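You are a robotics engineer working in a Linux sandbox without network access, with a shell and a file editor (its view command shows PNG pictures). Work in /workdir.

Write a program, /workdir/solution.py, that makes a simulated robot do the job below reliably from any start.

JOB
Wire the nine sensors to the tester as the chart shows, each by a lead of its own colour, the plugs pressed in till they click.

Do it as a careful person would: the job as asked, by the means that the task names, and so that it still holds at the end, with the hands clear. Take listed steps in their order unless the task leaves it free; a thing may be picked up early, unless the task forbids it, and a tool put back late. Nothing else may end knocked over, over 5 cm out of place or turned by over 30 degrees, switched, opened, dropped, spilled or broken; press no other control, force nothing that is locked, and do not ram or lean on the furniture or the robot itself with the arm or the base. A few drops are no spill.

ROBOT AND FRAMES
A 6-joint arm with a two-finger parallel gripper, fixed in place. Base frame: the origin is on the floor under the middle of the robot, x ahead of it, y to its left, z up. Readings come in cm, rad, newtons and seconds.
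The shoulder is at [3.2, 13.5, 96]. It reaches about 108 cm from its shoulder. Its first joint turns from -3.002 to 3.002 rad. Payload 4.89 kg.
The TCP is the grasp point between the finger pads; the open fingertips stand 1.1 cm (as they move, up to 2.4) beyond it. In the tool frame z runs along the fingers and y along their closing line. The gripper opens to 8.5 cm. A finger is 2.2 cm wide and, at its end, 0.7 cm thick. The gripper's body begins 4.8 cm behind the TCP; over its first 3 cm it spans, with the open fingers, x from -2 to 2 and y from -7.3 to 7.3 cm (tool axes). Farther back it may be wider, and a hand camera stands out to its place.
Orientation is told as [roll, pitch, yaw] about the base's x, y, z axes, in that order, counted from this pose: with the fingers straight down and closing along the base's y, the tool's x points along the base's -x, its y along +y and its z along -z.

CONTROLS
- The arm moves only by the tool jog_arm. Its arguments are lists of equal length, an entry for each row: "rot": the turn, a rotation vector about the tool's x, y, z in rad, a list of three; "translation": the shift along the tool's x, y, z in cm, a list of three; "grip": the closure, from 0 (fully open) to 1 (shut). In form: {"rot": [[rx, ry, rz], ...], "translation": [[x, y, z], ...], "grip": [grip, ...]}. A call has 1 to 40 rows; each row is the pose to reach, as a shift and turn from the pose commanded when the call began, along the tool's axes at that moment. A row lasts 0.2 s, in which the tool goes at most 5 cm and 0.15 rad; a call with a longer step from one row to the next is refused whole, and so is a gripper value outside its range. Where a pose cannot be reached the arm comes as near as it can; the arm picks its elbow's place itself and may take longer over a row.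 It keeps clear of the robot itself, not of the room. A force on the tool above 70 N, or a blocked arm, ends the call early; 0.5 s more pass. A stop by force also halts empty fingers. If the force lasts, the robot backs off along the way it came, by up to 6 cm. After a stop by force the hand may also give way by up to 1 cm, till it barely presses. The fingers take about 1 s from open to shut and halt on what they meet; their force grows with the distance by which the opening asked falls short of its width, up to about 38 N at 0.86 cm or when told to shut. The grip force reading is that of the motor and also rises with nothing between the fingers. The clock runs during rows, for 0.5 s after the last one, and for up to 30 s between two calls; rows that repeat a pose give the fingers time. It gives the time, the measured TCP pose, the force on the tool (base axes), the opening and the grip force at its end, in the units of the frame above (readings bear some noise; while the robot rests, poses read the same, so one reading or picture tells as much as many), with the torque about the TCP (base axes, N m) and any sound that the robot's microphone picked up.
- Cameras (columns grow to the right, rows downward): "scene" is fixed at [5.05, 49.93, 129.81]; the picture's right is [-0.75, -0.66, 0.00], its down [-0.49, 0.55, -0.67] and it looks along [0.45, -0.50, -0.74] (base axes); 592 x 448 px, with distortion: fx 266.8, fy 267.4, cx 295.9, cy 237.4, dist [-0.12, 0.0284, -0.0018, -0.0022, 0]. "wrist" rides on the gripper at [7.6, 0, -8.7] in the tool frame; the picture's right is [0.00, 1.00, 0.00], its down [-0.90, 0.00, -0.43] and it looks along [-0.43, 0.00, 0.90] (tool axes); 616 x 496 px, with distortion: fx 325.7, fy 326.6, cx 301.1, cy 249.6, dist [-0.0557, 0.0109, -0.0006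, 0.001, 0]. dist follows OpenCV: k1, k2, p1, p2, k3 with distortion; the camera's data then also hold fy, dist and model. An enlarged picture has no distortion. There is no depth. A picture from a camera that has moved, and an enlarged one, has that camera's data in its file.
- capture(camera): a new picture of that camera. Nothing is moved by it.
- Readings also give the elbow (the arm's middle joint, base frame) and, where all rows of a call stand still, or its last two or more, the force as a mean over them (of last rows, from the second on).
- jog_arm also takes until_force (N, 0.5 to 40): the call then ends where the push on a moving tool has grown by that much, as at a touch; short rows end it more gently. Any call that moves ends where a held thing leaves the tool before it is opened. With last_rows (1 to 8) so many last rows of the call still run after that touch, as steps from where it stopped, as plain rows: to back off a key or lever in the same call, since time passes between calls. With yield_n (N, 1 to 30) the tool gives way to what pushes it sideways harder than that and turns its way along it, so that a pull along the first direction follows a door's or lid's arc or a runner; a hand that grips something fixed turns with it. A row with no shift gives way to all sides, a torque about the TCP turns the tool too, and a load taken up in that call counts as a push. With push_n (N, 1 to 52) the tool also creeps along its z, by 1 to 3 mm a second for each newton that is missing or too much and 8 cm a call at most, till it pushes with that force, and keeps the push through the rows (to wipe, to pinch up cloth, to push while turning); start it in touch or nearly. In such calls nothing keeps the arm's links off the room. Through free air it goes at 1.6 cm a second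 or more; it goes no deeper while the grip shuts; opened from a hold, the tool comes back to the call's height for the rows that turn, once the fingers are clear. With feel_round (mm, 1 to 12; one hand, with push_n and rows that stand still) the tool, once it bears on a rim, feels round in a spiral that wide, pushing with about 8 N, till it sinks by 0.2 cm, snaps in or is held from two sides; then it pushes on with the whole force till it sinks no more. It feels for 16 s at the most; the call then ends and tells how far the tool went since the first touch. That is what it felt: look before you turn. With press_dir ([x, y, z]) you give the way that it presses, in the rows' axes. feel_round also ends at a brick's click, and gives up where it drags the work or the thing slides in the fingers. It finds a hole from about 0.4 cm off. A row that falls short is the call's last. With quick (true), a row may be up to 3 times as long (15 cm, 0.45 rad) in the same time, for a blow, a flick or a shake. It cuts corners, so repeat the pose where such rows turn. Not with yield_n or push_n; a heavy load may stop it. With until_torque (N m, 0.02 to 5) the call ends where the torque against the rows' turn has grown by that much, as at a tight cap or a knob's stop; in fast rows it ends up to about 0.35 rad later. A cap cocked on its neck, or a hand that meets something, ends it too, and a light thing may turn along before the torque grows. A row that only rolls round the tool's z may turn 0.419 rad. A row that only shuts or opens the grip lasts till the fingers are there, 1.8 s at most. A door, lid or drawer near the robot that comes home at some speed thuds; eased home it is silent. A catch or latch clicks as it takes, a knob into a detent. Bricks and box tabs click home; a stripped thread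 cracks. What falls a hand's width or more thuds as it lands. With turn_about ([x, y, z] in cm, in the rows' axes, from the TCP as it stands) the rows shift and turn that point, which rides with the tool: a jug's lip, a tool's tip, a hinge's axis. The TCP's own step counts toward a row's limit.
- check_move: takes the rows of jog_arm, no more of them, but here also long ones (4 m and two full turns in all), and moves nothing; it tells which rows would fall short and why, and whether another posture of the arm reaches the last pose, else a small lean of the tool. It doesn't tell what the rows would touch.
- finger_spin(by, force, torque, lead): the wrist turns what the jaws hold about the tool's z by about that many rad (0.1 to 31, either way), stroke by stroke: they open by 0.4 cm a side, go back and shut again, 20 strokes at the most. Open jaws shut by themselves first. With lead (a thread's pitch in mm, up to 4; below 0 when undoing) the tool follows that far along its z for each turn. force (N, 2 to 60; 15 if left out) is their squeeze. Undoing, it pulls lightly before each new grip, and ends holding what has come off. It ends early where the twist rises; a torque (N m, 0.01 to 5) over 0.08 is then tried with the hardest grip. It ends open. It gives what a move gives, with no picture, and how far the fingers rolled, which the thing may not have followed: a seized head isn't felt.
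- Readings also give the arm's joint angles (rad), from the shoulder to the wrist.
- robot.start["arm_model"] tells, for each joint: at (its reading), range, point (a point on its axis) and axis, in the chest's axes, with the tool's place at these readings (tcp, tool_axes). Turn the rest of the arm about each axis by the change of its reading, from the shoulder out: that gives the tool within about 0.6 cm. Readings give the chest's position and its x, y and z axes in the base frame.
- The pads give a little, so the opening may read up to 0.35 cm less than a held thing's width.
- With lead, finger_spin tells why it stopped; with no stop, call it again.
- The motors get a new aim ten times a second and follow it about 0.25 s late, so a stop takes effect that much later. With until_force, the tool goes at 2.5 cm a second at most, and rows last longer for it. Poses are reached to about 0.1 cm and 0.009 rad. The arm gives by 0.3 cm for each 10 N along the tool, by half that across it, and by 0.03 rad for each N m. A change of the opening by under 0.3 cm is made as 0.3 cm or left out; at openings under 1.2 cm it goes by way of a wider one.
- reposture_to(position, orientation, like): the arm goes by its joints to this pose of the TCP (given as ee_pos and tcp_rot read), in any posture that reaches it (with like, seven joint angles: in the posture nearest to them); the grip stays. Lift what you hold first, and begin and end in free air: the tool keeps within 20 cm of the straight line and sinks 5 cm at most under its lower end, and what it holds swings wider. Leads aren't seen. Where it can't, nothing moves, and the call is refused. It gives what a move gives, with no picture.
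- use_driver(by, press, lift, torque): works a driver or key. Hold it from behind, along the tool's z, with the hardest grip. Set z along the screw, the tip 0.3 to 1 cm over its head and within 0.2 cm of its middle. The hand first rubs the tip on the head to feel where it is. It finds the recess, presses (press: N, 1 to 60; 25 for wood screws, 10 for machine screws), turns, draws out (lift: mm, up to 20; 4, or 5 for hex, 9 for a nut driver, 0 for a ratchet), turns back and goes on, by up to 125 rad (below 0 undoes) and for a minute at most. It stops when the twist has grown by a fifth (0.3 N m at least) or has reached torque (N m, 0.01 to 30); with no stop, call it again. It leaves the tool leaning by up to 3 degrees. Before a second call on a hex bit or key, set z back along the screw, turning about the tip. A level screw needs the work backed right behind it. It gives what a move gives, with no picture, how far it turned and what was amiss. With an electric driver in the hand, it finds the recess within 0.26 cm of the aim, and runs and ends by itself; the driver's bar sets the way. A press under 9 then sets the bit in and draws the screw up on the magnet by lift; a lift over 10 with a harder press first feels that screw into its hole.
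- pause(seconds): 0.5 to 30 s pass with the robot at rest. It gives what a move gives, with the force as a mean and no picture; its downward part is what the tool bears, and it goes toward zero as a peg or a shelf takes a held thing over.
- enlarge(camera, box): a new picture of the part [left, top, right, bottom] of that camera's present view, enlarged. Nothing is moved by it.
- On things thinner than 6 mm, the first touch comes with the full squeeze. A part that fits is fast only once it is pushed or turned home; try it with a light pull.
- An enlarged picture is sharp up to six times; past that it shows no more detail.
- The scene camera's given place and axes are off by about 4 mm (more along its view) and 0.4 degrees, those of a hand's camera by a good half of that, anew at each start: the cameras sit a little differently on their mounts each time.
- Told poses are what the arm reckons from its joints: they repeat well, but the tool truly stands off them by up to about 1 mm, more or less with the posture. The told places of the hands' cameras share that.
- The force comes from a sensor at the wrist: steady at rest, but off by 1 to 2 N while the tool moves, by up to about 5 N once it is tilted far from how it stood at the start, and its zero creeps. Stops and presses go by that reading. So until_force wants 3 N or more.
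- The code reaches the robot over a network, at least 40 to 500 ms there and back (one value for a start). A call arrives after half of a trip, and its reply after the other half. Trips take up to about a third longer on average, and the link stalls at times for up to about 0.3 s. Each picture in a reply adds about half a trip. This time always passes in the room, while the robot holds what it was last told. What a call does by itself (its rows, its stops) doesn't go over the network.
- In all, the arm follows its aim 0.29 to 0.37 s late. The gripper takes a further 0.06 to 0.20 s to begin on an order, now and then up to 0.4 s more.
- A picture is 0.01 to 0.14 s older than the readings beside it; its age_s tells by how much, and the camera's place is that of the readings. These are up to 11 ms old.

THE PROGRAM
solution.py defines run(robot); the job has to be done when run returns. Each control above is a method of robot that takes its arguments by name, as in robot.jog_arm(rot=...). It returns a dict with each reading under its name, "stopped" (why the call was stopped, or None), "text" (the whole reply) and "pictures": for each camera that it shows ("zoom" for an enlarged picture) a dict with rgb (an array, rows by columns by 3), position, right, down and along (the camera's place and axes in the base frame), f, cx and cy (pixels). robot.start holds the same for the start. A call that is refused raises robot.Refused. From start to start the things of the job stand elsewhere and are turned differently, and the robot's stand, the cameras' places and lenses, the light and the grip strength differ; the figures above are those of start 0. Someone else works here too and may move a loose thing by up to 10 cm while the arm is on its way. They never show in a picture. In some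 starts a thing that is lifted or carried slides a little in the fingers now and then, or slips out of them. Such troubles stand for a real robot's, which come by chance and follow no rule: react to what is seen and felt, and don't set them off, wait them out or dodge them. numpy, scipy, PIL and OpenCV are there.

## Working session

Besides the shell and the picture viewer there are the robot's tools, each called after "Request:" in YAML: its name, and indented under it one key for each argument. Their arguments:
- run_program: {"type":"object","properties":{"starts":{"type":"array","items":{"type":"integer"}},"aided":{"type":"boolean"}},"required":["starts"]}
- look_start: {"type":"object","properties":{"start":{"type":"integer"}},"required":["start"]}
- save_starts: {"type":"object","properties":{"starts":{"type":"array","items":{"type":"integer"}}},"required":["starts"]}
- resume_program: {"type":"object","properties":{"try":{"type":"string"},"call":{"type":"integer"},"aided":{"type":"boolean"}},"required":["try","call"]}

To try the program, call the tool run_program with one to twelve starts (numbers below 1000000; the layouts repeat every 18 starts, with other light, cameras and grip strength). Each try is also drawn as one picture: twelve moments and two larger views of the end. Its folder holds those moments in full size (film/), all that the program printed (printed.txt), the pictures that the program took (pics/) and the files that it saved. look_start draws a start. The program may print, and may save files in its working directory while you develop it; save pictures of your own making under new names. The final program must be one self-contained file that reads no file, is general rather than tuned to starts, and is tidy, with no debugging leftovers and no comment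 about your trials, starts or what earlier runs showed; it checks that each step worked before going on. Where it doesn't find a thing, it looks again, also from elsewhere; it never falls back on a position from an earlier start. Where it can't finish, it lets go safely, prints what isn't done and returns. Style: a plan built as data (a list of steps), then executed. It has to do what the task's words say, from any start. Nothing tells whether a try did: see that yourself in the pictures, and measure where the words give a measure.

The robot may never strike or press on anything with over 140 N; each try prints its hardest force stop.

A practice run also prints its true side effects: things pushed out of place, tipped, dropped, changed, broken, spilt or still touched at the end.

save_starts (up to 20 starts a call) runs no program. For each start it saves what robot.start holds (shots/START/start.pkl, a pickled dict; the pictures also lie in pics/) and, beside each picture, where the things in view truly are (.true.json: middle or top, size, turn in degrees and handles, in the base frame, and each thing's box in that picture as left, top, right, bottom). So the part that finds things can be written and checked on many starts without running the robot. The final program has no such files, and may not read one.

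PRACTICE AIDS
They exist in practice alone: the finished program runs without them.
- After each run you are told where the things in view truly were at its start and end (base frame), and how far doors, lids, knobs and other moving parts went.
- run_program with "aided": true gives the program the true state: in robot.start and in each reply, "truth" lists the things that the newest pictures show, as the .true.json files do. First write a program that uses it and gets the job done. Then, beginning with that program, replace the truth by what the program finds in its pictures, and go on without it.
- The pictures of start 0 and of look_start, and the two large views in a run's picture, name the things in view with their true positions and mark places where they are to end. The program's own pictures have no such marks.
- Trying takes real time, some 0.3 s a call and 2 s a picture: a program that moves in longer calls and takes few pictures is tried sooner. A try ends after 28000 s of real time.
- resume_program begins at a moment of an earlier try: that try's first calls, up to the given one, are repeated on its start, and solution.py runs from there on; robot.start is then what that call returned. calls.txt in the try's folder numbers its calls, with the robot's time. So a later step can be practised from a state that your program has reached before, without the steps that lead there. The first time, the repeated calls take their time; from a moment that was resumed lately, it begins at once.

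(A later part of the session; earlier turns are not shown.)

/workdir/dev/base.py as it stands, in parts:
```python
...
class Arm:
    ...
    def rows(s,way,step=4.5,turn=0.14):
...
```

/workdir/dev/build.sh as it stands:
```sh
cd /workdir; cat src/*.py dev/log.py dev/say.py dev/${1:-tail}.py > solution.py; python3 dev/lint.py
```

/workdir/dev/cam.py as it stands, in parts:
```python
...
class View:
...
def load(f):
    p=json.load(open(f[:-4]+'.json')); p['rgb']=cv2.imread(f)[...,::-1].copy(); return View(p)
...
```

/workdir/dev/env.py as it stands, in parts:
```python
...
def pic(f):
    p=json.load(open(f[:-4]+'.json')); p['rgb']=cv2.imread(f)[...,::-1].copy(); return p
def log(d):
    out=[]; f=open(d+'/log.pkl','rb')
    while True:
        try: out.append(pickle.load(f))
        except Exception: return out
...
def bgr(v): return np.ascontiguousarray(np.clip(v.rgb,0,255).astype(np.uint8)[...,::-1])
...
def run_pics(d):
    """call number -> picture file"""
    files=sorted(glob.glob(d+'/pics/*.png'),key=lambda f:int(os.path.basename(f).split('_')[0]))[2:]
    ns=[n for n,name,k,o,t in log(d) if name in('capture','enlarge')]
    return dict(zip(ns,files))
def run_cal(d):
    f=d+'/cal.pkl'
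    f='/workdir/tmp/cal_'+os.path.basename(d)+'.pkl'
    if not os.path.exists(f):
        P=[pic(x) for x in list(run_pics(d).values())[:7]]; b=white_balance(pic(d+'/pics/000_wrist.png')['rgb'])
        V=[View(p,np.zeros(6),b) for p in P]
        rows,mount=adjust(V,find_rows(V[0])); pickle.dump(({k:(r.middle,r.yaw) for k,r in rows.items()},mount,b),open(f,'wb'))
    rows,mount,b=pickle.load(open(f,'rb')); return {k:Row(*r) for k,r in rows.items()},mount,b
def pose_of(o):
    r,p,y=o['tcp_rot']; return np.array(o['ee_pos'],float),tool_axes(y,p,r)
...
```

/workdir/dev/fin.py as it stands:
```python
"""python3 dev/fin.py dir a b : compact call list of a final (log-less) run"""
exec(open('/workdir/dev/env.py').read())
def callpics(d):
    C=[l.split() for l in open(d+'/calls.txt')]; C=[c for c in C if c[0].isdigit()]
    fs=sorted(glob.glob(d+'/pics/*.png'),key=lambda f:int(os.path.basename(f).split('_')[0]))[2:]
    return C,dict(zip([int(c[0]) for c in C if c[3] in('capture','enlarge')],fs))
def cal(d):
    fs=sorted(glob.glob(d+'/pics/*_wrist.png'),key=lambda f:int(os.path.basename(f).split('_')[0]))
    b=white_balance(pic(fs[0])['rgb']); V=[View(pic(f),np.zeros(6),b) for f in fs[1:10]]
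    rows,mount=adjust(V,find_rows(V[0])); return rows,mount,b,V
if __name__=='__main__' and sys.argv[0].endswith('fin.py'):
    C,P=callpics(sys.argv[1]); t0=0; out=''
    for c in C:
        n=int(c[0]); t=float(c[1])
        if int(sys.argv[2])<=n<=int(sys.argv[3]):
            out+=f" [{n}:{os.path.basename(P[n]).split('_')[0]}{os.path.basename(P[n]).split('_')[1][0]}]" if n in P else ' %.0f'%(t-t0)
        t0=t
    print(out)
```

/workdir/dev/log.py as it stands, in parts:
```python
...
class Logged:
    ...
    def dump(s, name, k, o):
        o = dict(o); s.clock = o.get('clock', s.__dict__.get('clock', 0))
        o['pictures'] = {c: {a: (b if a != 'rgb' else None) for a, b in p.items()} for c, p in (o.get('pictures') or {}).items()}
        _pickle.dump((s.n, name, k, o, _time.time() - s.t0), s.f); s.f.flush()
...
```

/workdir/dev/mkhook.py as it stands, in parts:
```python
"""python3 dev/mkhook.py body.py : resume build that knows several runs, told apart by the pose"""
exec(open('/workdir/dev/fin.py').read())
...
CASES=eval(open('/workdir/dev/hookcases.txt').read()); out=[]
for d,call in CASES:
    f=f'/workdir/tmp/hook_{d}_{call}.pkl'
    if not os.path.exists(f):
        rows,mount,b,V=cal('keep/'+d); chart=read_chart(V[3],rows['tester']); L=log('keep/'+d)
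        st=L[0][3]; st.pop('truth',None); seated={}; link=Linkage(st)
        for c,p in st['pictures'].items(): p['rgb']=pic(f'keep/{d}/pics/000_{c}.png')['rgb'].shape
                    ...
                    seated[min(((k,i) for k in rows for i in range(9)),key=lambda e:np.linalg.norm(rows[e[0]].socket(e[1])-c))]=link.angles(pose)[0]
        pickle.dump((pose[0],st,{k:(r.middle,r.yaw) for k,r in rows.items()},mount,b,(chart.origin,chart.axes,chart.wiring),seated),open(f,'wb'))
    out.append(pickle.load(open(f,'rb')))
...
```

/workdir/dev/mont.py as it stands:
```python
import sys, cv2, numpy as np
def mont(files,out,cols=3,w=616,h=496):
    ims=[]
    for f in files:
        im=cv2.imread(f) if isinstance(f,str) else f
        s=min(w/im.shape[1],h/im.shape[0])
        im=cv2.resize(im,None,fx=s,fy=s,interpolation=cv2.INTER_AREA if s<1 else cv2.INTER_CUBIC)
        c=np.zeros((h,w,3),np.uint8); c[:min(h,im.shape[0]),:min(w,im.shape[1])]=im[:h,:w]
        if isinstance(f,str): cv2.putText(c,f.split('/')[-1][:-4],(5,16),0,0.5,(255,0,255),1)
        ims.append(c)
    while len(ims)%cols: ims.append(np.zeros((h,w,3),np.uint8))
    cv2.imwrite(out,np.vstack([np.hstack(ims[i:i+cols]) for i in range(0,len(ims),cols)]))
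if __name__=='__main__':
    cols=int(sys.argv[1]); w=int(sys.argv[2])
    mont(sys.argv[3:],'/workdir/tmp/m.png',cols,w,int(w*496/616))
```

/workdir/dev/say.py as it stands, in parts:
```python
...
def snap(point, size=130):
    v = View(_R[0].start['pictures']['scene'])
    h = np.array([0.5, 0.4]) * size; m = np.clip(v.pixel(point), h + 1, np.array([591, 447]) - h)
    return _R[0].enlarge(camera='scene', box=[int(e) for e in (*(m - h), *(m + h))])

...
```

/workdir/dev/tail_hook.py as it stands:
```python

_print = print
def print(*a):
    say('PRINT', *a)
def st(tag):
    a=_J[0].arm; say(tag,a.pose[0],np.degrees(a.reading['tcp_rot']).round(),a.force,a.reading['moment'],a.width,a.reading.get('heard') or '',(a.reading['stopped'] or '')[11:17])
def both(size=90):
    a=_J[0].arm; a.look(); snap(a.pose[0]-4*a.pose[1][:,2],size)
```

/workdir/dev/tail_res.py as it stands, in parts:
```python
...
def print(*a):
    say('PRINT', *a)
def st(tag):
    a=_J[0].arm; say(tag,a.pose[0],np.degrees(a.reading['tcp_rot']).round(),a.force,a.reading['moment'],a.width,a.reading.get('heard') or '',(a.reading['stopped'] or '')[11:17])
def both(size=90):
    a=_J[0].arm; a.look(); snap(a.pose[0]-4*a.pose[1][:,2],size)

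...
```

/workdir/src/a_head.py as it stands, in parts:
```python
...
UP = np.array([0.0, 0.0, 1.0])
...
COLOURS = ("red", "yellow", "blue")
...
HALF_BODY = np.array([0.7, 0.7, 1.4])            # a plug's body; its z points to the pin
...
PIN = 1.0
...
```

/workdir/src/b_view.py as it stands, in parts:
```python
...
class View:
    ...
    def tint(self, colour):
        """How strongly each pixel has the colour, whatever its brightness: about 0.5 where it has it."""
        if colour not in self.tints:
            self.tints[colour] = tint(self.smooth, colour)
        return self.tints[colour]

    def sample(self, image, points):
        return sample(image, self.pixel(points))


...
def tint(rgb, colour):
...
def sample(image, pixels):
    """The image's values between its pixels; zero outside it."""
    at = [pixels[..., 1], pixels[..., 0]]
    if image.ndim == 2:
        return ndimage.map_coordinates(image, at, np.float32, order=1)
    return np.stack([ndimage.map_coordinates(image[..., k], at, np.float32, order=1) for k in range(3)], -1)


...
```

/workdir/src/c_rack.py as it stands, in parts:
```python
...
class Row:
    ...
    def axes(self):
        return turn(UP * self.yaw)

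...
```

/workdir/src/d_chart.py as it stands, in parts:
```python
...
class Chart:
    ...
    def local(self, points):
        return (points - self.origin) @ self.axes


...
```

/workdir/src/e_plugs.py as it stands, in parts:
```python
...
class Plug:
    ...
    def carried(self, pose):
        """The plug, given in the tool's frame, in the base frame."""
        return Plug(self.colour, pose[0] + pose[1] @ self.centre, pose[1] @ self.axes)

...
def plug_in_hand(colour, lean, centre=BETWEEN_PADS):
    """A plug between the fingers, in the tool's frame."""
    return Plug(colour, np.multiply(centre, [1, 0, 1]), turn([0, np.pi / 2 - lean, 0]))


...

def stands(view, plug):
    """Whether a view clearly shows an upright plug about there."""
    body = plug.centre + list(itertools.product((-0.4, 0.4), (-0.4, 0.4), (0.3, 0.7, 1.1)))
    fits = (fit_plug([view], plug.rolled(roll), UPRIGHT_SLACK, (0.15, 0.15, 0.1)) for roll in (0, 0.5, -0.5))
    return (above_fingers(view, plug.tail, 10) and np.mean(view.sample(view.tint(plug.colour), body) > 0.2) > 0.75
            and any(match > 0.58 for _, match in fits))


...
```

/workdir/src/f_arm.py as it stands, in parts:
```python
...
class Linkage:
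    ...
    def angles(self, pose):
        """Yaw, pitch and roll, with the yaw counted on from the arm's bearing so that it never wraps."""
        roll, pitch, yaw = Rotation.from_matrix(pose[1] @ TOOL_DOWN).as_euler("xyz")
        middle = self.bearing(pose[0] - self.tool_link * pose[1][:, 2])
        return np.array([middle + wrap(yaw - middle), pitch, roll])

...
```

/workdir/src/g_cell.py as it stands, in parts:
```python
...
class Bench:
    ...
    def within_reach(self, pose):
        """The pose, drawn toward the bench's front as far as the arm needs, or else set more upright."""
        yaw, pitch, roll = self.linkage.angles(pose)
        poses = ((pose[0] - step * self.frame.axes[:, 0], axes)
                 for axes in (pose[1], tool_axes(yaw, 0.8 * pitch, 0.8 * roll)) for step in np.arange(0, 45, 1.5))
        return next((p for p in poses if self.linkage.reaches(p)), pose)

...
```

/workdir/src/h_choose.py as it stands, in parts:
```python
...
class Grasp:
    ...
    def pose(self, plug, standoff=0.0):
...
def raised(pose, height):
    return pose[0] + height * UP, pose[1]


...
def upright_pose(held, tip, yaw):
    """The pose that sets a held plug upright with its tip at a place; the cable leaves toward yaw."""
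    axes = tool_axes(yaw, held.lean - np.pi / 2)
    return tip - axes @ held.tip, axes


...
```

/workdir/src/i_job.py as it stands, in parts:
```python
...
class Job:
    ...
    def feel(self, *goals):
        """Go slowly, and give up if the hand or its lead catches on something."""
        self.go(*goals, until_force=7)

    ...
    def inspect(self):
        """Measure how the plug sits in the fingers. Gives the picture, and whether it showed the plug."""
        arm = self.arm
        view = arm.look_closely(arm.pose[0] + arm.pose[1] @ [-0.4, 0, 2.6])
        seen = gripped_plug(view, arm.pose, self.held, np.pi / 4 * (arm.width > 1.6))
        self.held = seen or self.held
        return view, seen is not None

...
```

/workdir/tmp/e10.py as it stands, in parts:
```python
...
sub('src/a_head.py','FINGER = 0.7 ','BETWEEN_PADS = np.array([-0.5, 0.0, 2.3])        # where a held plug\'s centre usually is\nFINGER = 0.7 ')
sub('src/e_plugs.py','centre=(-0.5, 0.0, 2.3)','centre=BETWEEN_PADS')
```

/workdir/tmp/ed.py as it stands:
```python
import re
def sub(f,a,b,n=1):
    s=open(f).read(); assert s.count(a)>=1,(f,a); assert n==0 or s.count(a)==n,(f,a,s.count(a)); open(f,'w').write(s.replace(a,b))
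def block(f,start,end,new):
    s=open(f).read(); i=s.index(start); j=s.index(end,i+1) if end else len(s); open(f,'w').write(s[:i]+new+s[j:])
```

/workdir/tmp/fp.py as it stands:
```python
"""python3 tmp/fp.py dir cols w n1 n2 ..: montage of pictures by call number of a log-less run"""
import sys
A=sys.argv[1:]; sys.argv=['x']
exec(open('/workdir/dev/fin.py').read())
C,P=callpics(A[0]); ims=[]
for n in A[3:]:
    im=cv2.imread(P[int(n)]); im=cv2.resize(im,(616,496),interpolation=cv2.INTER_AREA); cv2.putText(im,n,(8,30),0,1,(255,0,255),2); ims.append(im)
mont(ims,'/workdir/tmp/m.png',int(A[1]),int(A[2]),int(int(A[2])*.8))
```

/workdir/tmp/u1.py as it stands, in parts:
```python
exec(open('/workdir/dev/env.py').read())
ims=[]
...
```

View /workdir/tmp/m.png

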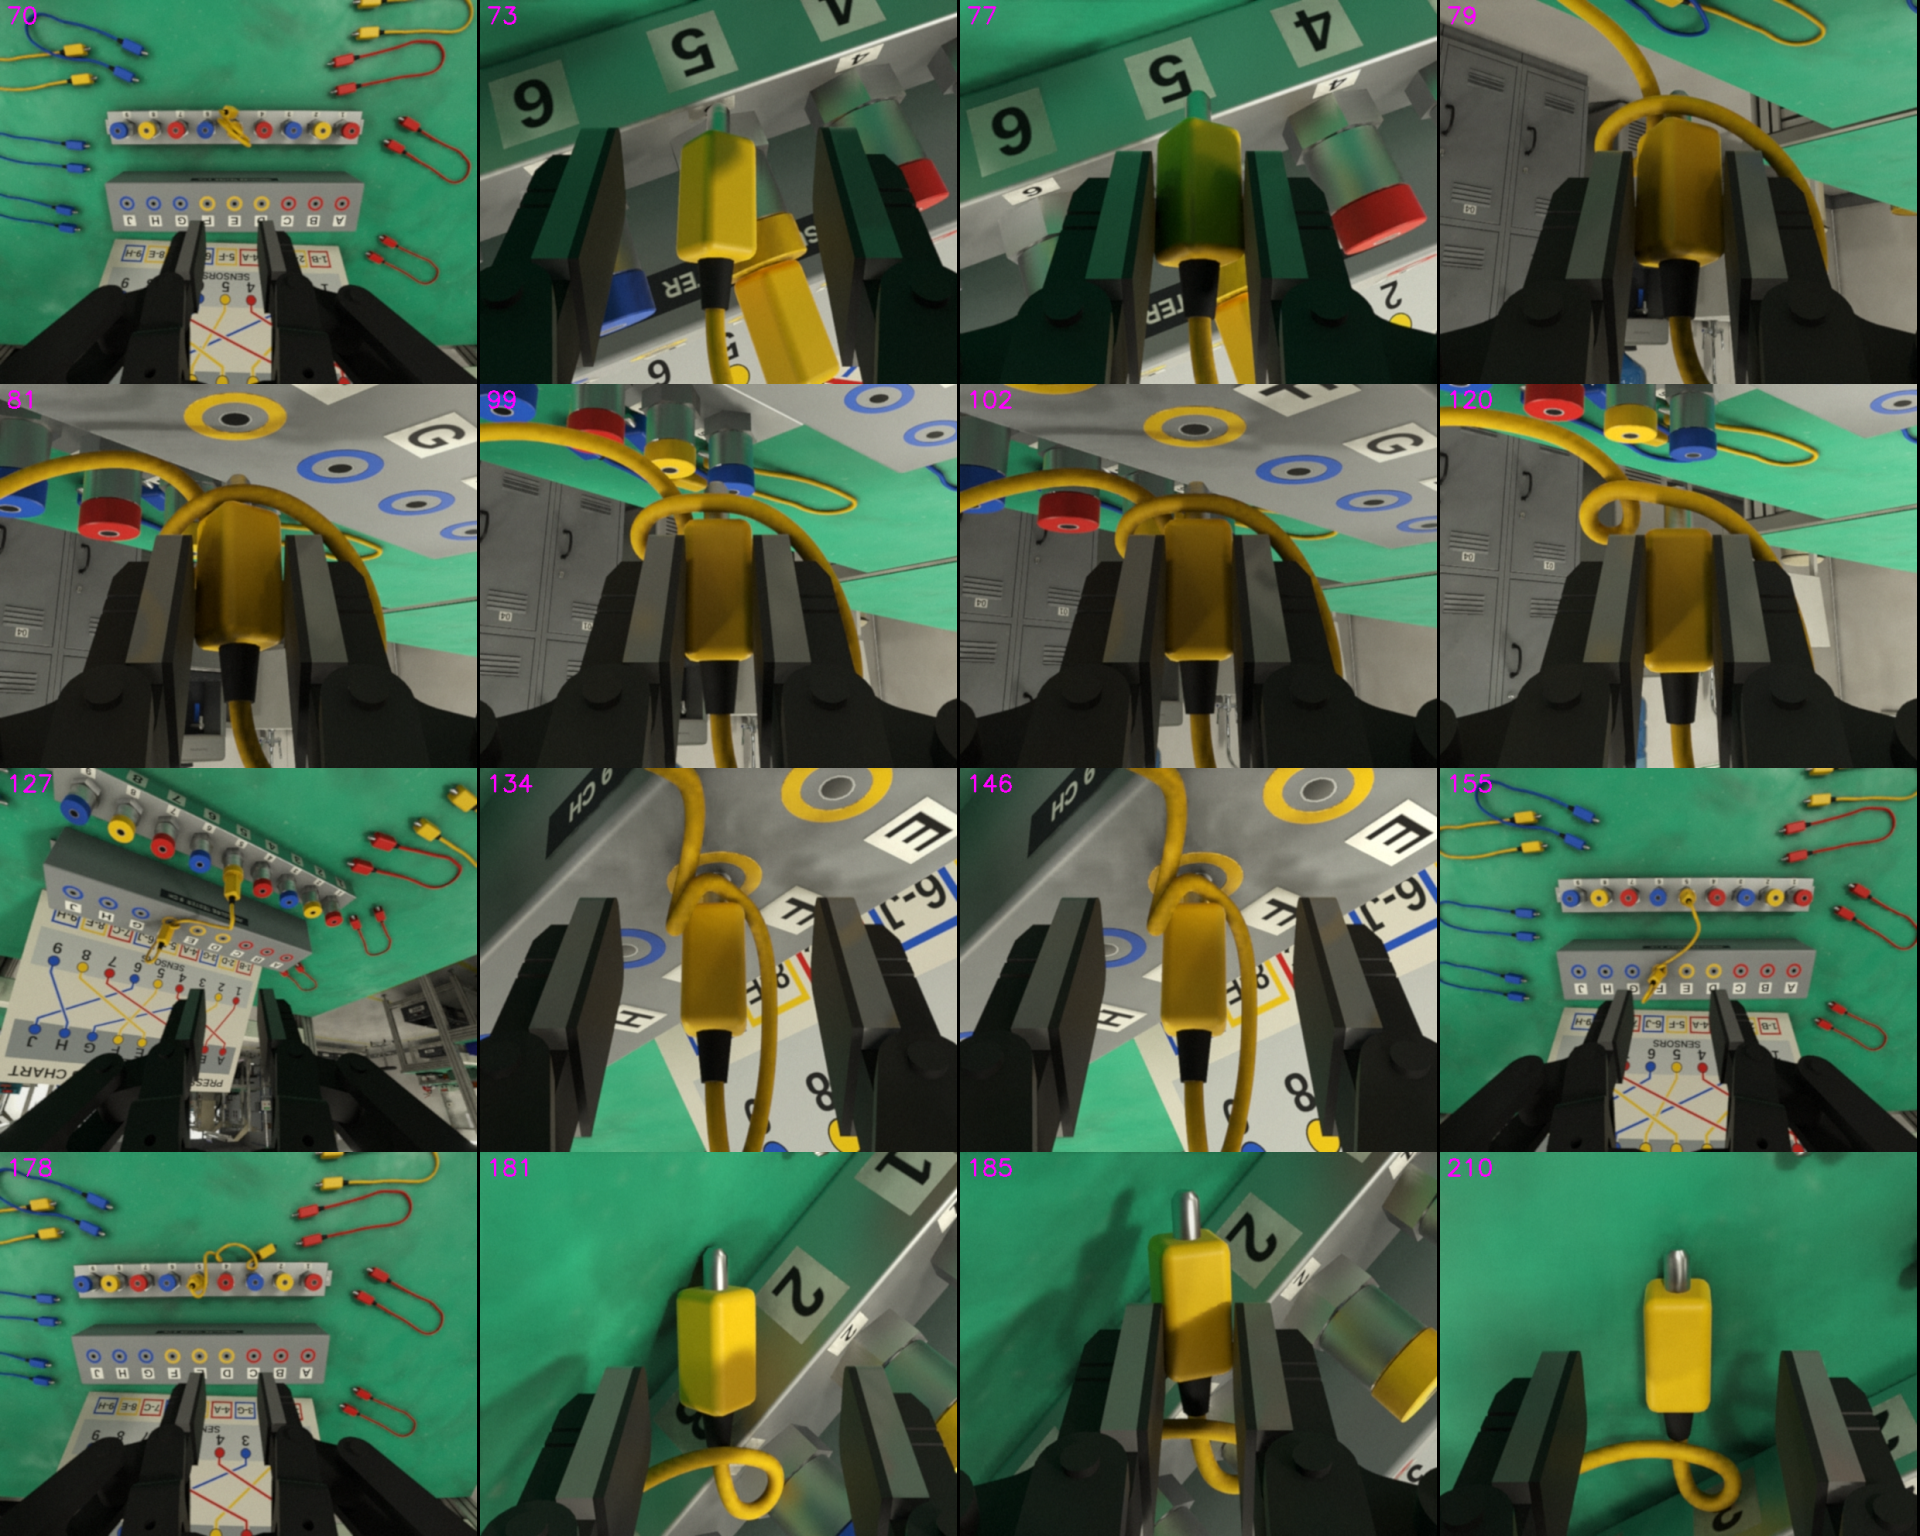

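```bash
cd /workdir && for d in $(ls -d runs/0[12][0-9]_* keep/03* keep/048* | sort -u); do [ -f $d/say.txt ] && python3 dev/brief.py $d 2>/dev/null | grep -E "c-?[01]C" | sed "s|^|${d#*/} |" | cut -c1-260; done | tail -22; python3 tmp/fp.py runs/055_start201 4 480 538 541 584 587 613 617 621 625
```

```text
033_start118 [18] 5-F c1C: P60 h60 -.5 * y-150/-125 M<46>(2 -0 t97 d66 r-8) <50>UNPLUGGED h60 -.6 * y143/172 M<71>(2 1 t-97 d70 r-7) P55/c4 h57 y-148 -.4 -.7 H10 S(w0.6 z0.4 F34) S(w0.6 z0.3 F47) h53 -.4 *
033_start45 [18] 2-D c1C: P60 h56 -.9 * y-150/-125 M<46>(4 2 t50 d64 r-10) P55/c2 h56 y-120/2 -.2 *
048_start63 [18] 2-D c1C: P60 h56 h52 -.5 * y-150/-125 M<46>(4 2 t33 d62 r-10) P55/c2 h35 RG h45 y105 -.5 *
016_start10 [168] 5-F c-1C: P60 h60 -.6* y105/124 M<195>(6 -3 t16 d53 r-2) !<195>get_at_the_plug M<203>(6 -3 t15 d53 r-2) !<203>get_at_the_plug <209>UNPLUGGED h62 -.3* y105/116 M<229>(5 2 t83 d49 r-6) P50 h50 y114 -.5*
016_start9 [18] 2-D c-1C: P60 h60 -.6* y-105/-124 M<45>(3 -0 t-129 d74 r16) !<45>get_at_the_plug M<53>(3 -0 t-128 d74 r-3) !<53>get_at_the_plug <59>UNPLUGGED h56 -.6* y-105/-132 M<79>(3 -0 t-137 d73 r-3) !<79>get_at_the_plug M<87>(-0 -1 t88 d85 r-5) !<87>get_a
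017_start10 [18] 5-F c1C: P60 h60 -.6>-.6 H10 S(w0.7 z-0.0 F30)* y-150/-124 M<52>(2 0 t99 d58 r-8) <56>UNPLUGGED h62 -.6>-.7 H8 S(w0.7 z-0.1 F30)* y145/-172 M<84>(3 -1 t115 d69 r-4) P60/c3 h58 y129 -.6>-.6 H10 S(w0.7 z0.1 F28)*
017_start9 [18] 5-F c1C: P60 h56 h52 -.5>-.6 H7 S(w0.6 z0.0 F31)* y-150/-124 M<52>(4 2 t52 d64 r-17) P60/c3 h62 y114 -.5>-.5 h61 -.5>-.5 h61 -.5>-.5 h61 -.2>-.2 h61 -.2>-.2 h61 -.2>-.2 !<118>plug_did_not_click R R M<135>(8 2 t104 d70 r1) P60 h60 y107 -.6>-.6 H
018_start9 [18] 2-D c1C: P60 h55 -.5* y-150/-124 M<45>(4 0 t15 d70 r3) P55/c3 h52 y113 -.5>-1.0 H8 S(w0.5 z0.4 F32)*
019_start10 [18] 5-F c1C: P60 h59 -.6* y-150/-124 M<45>(2 -0 t100 d66 r-7) <49>UNPLUGGED h60 -.6* y143/-172 M<69>(2 -0 t116 d70 r-6) P55/c4 h54 y122 -.6*
022_start27 [18] 5-F c-1C: P60 h59 -.6* y-150/-125 M<45>(3 2 t-39 d79 r6) P55/c3 !<51>not_where_it_was M<61>(3 2 t-41 d79 r5) P55/c3 P55/c3 h55 y-118/1 -.6*
```

View /workdir/tmp/m.png

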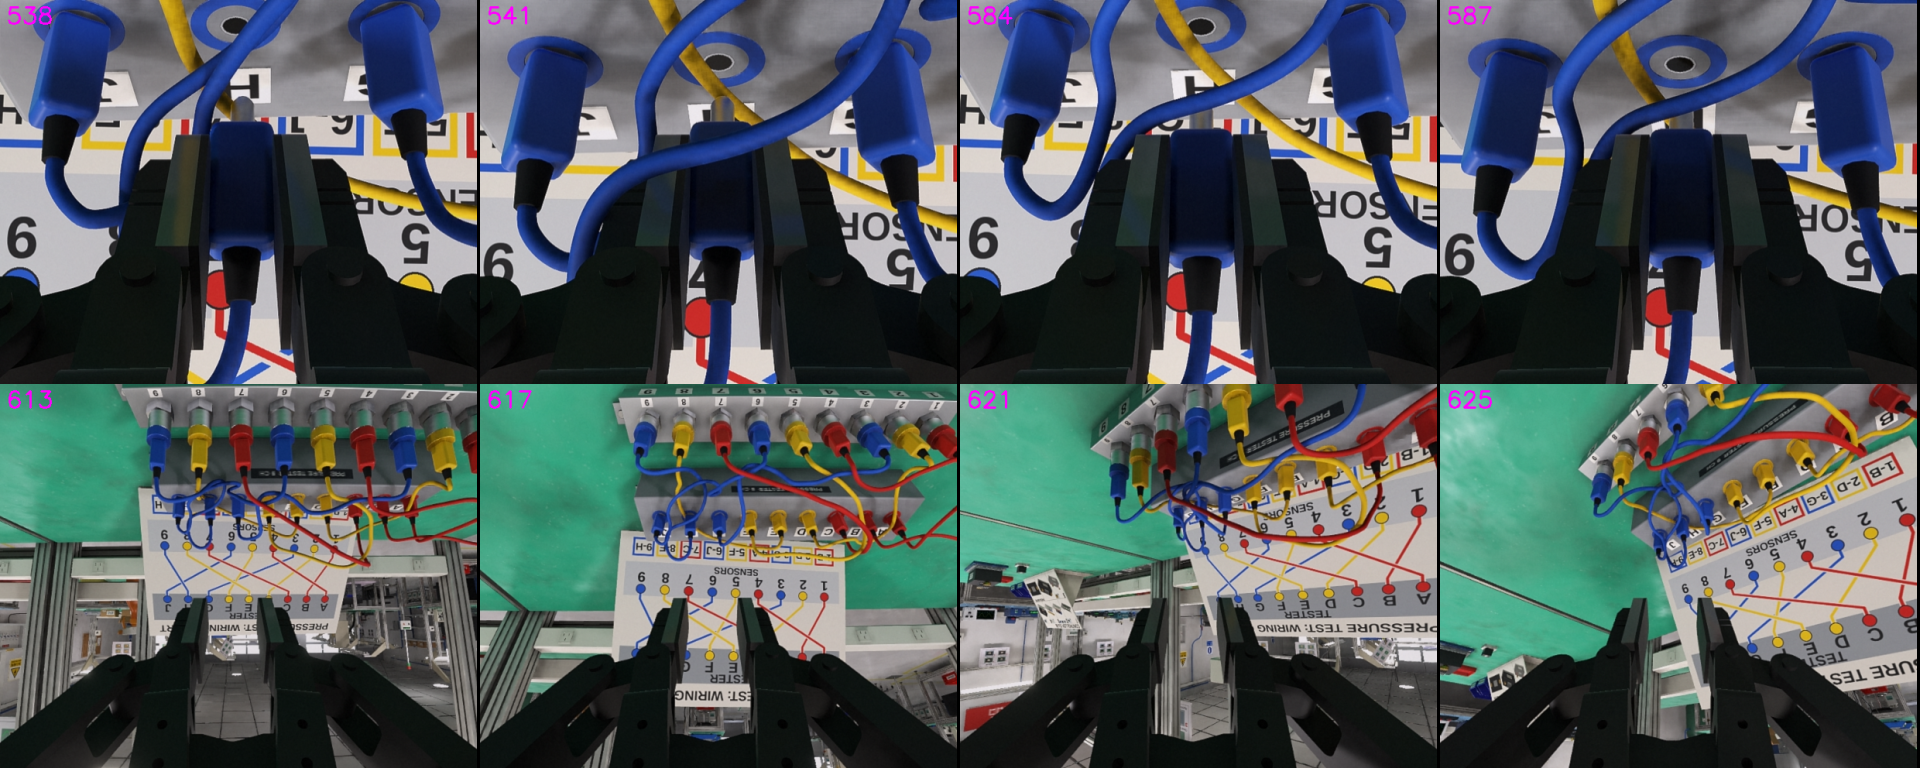

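Request:
save_starts:
  starts: [208,201]

```text
shots/208: start.pkl, pics/000_scene.true.json, pics/000_wrist.true.json
shots/201: start.pkl, pics/000_scene.true.json, pics/000_wrist.true.json
```

```bash
cd /workdir && python3 - <<'E'
import sys; sys.path.insert(0,'tmp')
from ed import *
f='dev/mkhook.py'
sub(f,'for d,call in CASES:','for d,call,*given in CASES:')
sub(f,"L=log('keep/'+d)\n","L=log('keep/'+d) if not given else [(0,'start',{},pickle.load(open(f'shots/{d[9:]}/start.pkl','rb')),0)]\n")
sub(f,"        pickle.dump((pose[0],","        if given:\n            seated=given[0]; P=callpics('keep/'+d)[1]; v=View(pic(P[max(n for n in P if n<=call)])); pose=[v.position+v.axes@[0,3.1,11.1]]\n        pickle.dump((pose[0],")
E
echo "[('055_start208',77,{('sensor',4):2.5})]" > dev/hookcases.txt
cat > tmp/body11.py <<'E'
def body(job):
    arm,bench=job.arm,job.bench
    job.held=plug_in_hand('yellow',0.95); job.inspect(); st('in'); both(70)
    anchor,socket=bench.socket(('sensor',4)),bench.socket(('tester',5))
    start=arm.linkage.angles(arm.aim)[0]
    halfway = np.array([*(anchor + arm.aim[0])[:2] / 2, socket[2] + 13])
    job.feel(raised(arm.aim, 2)); snap(arm.pose[0],60)
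    job.feel(upright_pose(job.held, halfway, start)); job.inspect(); snap(arm.pose[0]-6*UP,70)
    for y in (start,-1.0,-2.1,0,1.0,2.1):
        job.feel(bench.within_reach(upright_pose(job.held, socket + 13 * UP, y))); snap(arm.pose[0]-6*UP,70)
        job.feel(bench.within_reach(upright_pose(job.held, socket + 5 * UP, y))); job.inspect(); st('at')
        job.feel(bench.within_reach(upright_pose(job.held, socket + 13 * UP, y)))
E
python3 dev/mkhook.py tmp/body11.py
```

```text
(no output)
```

Request:
resume_program:
  try: "055_start208"
  call: 77
  aided: true

```text
start 208: the program ran to its end; ended at 306 s after 39 calls; force stops 0; side effects: pt lead4 b is still touched; picture: runs/057_start208/film.png
truly, at the start (base frame, cm): red lead middle [60.9, 19.4, 74.3]; red plug middle [61.0, 9.9, 74.7], turned -79.0 degrees; red plug middle [64.9, 10.8, 74.7], turned -42.0 degrees; yellow lead middle [54.6, 22.1, 74.3]; yellow plug middle [53.3, 12.7, 74.7], turned -87.0 degrees; yellow plug middle [57.3, 13.0, 74.7], turned -51.0 degrees; blue lead middle [57.9, -30.3, 74.5]; blue plug middle [59.2, -20.8, 74.7], turned 141.0 degrees; blue plug middle [62.8, -22.5, 74.7], turned -27.0 degrees; red lead middle [75.7, 29.5, 74.3]; red plug middle [69.9, 22.0, 74.7], turned -117.0 degrees; red plug middle [73.5, 20.3, 74.7], turned -81.0 degrees; yellow lead middle [56.6, -19.4, 74.5]; yellow plug middle [55.8, -13.9, 74.7], turned 60.0 degrees; yellow plug middle [59.8, -13.7, 74.7], turned -22.0 degrees; blue lead middle [74.1, -41.6, 74.3]
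truly, at the end (base frame, cm): red lead middle [60.9, 19.4, 74.3]; red plug middle [61.0, 9.9, 74.7], turned -79.0 degrees; red plug middle [64.9, 10.8, 74.7], turned -42.0 degrees; yellow lead middle [54.6, 22.1, 74.3]; yellow plug middle [53.3, 12.7, 74.7], turned -87.0 degrees; yellow plug middle [57.3, 13.0, 74.7], turned -51.0 degrees; blue lead middle [57.9, -30.3, 74.5]; blue plug middle [59.2, -20.8, 74.7], turned -18.0 degrees; blue plug middle [62.8, -22.5, 74.7], turned -27.0 degrees; red lead middle [75.7, 29.5, 74.3]; red plug middle [69.9, 22.0, 74.7], turned -117.0 degrees; red plug middle [73.5, 20.3, 74.7], turned -81.0 degrees; yellow lead middle [74.8, -7.4, 93.9]; yellow plug middle [70.5, -6.0, 82.1], turned 143.0 degrees; yellow plug middle [79.6, -10.2, 96.4], turned -91.0 degrees; blue lead middle [74.1, -41.6, 74.3]
```

```bash
cd /workdir && cut -c1-150 runs/057_start208/say.txt; python3 dev/mont.py 5 385 $(ls runs/057_start208/pics/*zoom.png | sort -t/ -k4 -n | tail -17)
```

```text
   2   215     3   held (array([-0.25,  0.01,  2.56]), 48.9) 0.95 0.36
   2   215     3 in [64.65 -7.14 80.58] [ 26. -36. -16.] [ 1.5  0.2 -0.3] [0.0, 0.11, 0.04] 1.92  
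   8   226    21   held (array([-0.25,  0.01,  2.56]), 48.9) 0.93 0.89
  13   238    40   held (array([-0.2 ,  0.03,  2.48]), 52.6) 0.95 0.9
  13   238    40 at [79.19 -9.48 90.26] [  0. -41. -16.] [ 1.5 -0.3  0.7] [0.06, 0.22, 0.03] 1.92  
  18   249    63   held (array([-0.2 ,  0.03,  2.48]), 52.6) 0.91 0.77
  18   249    63 at [80.07 -8.61 90.3 ] [ -0. -38. -57.] [0.7 0.  0.9] [0.07, 0.09, 0.0] 1.92  
  23   262    88   held (array([-0.2 ,  0.03,  2.48]), 52.6) 0.93 0.96
  23   262    88 at [81.8  -8.61 90.27] [   0.  -38. -120.] [-0.4 -0.4  1.5] [0.16, -0.14, 0.05] 1.92  
  28   274   112   held (array([-0.2 ,  0.03,  2.48]), 52.6) 0.93 0.87
  28   274   112 at [ 79.32 -10.    90.29] [ -0. -38.  -0.] [ 1.1 -0.3  0.5] [0.04, 0.18, 0.06] 1.92  
  33   287   131   held (array([-0.2 ,  0.03,  2.48]), 52.6) 0.93 0.93
  33   287   131 at [ 80.09 -11.47  90.31] [ -0. -38.  57.] [0.7 0.2 1.3] [-0.13, 0.17, 0.04] 1.92  
  38   300   150   held (array([-0.2 ,  0.03,  2.48]), 52.6) 0.93 0.84
  38   300   150 at [ 81.82 -11.39  90.26] [  0. -38. 120.] [-1.5  0.   1.1] [-0.09, -0.19, -0.14] 1.92  
```

View /workdir/tmp/m.png

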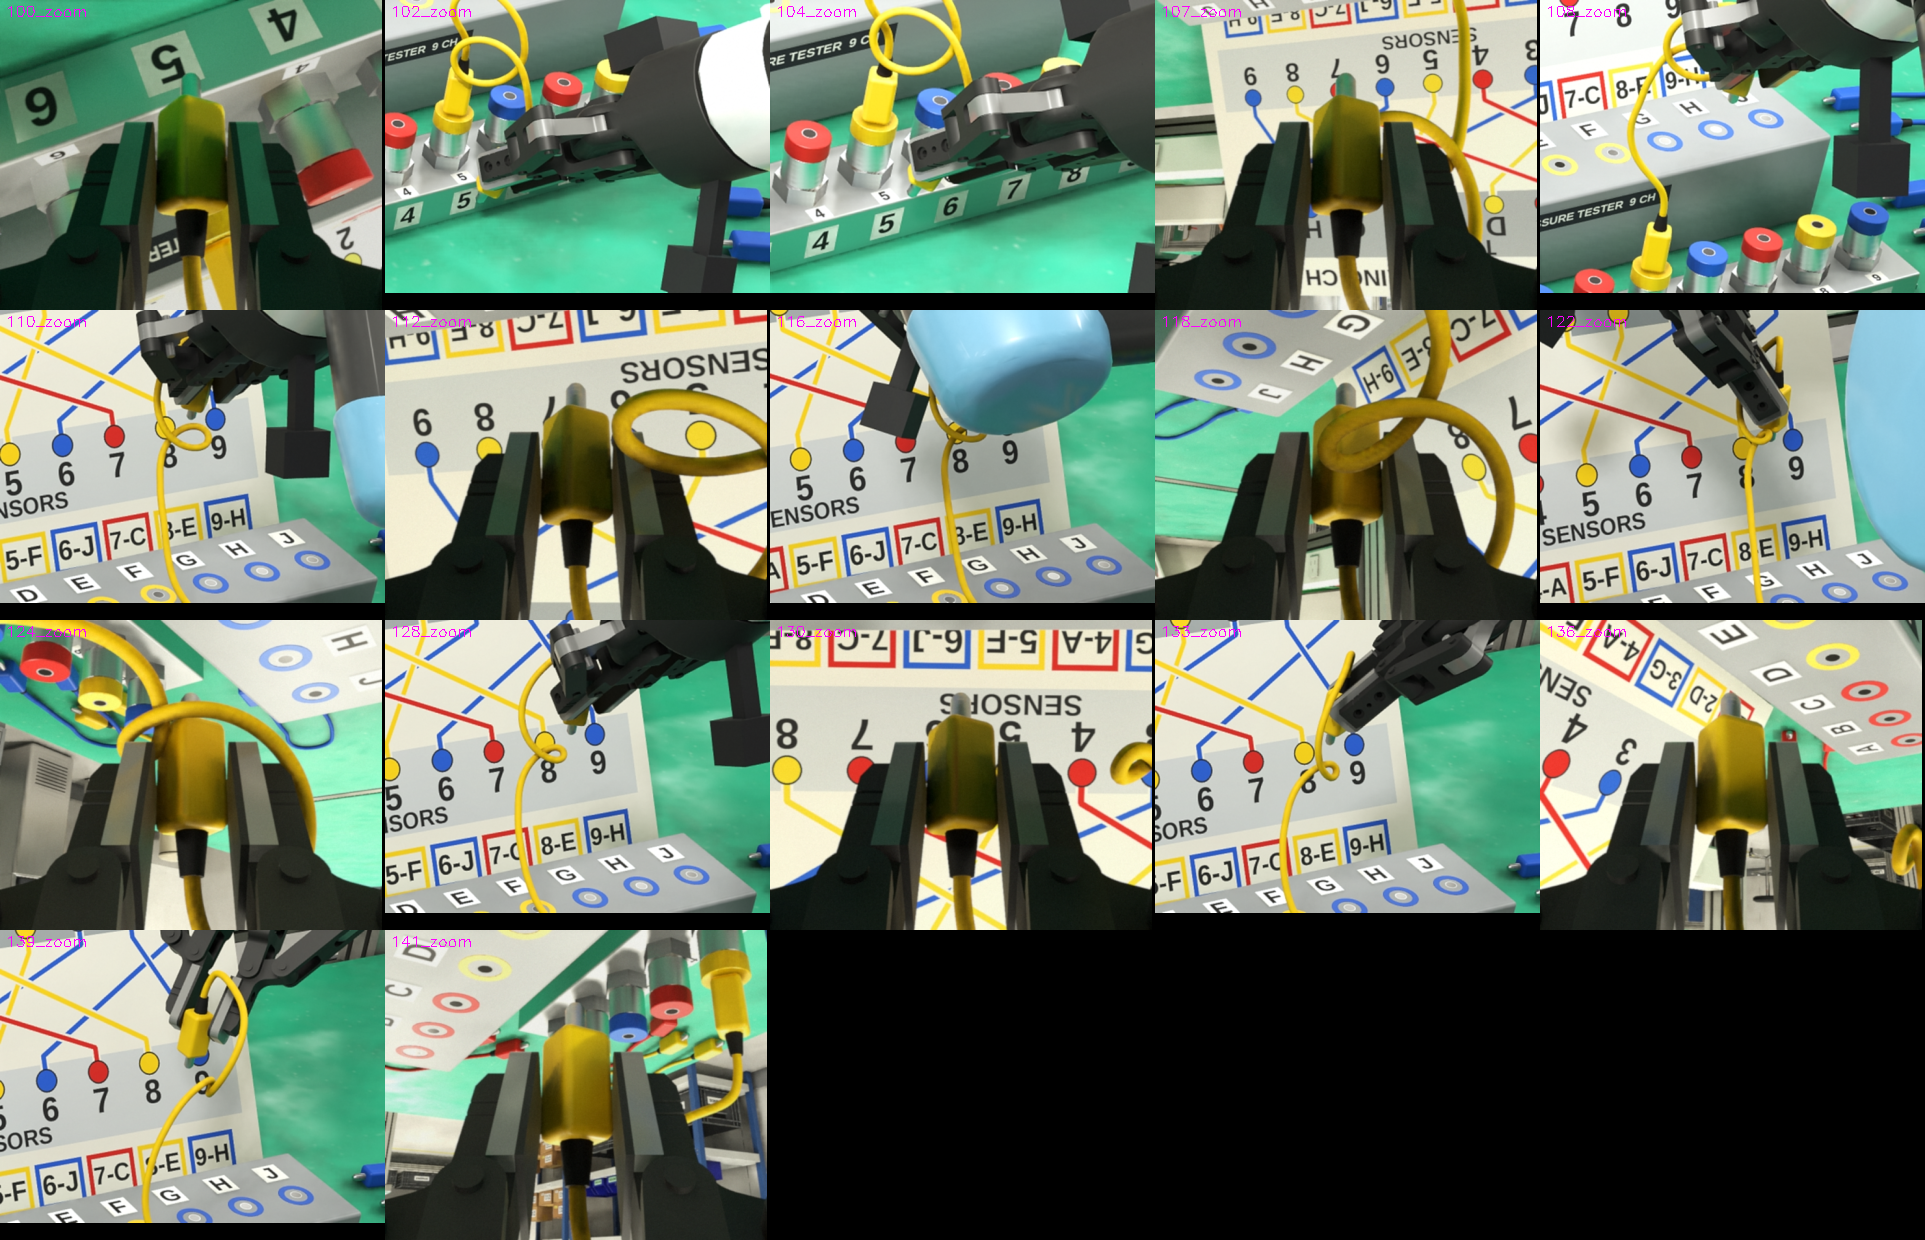

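```bash
cd /workdir && python3 - <<'E'
import sys; sys.path.insert(0,'tmp')
from ed import *
sub('src/e_plugs.py','def stands(view, plug):','''def wound(view, plug):
    """Whether a cable of a held plug's own colour runs across its pin."""
    across, along = np.meshgrid(np.arange(-0.9, 0.91, 0.1), HALF_BODY[2] + np.arange(0.4, PIN + 0.5, 0.1))
    points = plug.centre + across[..., None] * plug.axes[:, 1] + along[..., None] * plug.way
    return np.mean((view.sample(view.tint(plug.colour), points) > 0.25).any(0)[np.abs(across[0]) > 0.35]) > 0.8


def stands(view, plug):''')
E
cat > tmp/u2.py <<'E'
exec(open('/workdir/dev/env.py').read())
import re
say=lambda *a:None
ims=[];tot=0
for d in sorted(glob.glob('keep/024_*')+glob.glob('keep/033_*')+glob.glob('keep/048_*')):
    F=run_pics(d); rows,mount,b=run_cal(d); H={}
    for l in open(d+'/say.txt'):
        m=re.match(r'\s*(\d+).*held \(array\(\[(.*)\]\), (.*?)\)',l)
        w=re.search(r'WIRE (\d)',l)
        if w: col=COLOURS[(int(w[1])-1)%3]
        if m: H[int(m[1])]=(col,np.array(eval(m[2])),np.radians(float(m[3])))
    out=''
    for n,name,k,o,t in log(d):
        if 'ee_pos' in o: pose=pose_of(o)
        if n in H and name=='enlarge':
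            col,c,lean=H[n]; p=plug_in_hand(col,lean,c).carried(pose); loc=rows['tester'].local(p.tip)
            if abs(loc[0])<4 and abs(loc[1])<18 and loc[2]>0:
                v=View(pic(F[n]),mount,b); tot+=1
                if wound(v,p):
                    out+=f' {n}(h{loc[2]:.0f})'; im=bgr(v); im=cv2.resize(im,(616,496)); cv2.putText(im,f'{d[14:]}:{n} h{loc[2]:.0f}',(8,480),0,1.2,(255,0,255),3); ims.append(im)
    print(d,out)
print(tot,len(ims)); mont(ims[:30],'tmp/m.png',6,320,256)
E
python3 tmp/u2.py
```

```text
keep/024_start24 
keep/024_start30 
keep/024_start33 
keep/024_start34 
keep/033_start118  517(h13)
keep/033_start119  304(h1)
keep/033_start32  57(h13) 320(h13) 373(h13)
keep/033_start35  234(h13) 341(h13) 447(h13)
keep/033_start38 
keep/033_start43  594(h1) 617(h1)
keep/033_start45  427(h1)
keep/033_start70  512(h13)
keep/048_start54  335(h1)
keep/048_start55 
keep/048_start57  322(h13) 482(h13)
keep/048_start58  274(h13)
keep/048_start59  373(h13) 498(h13)
keep/048_start60  322(h13) 500(h13)
keep/048_start62  163(h13) 399(h13)
keep/048_start63 
keep/048_start65  236(h1) 576(h1) 641(h1)
keep/048_start66  495(h13)
keep/048_start67  165(h1)
keep/048_start69 
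374 27
```

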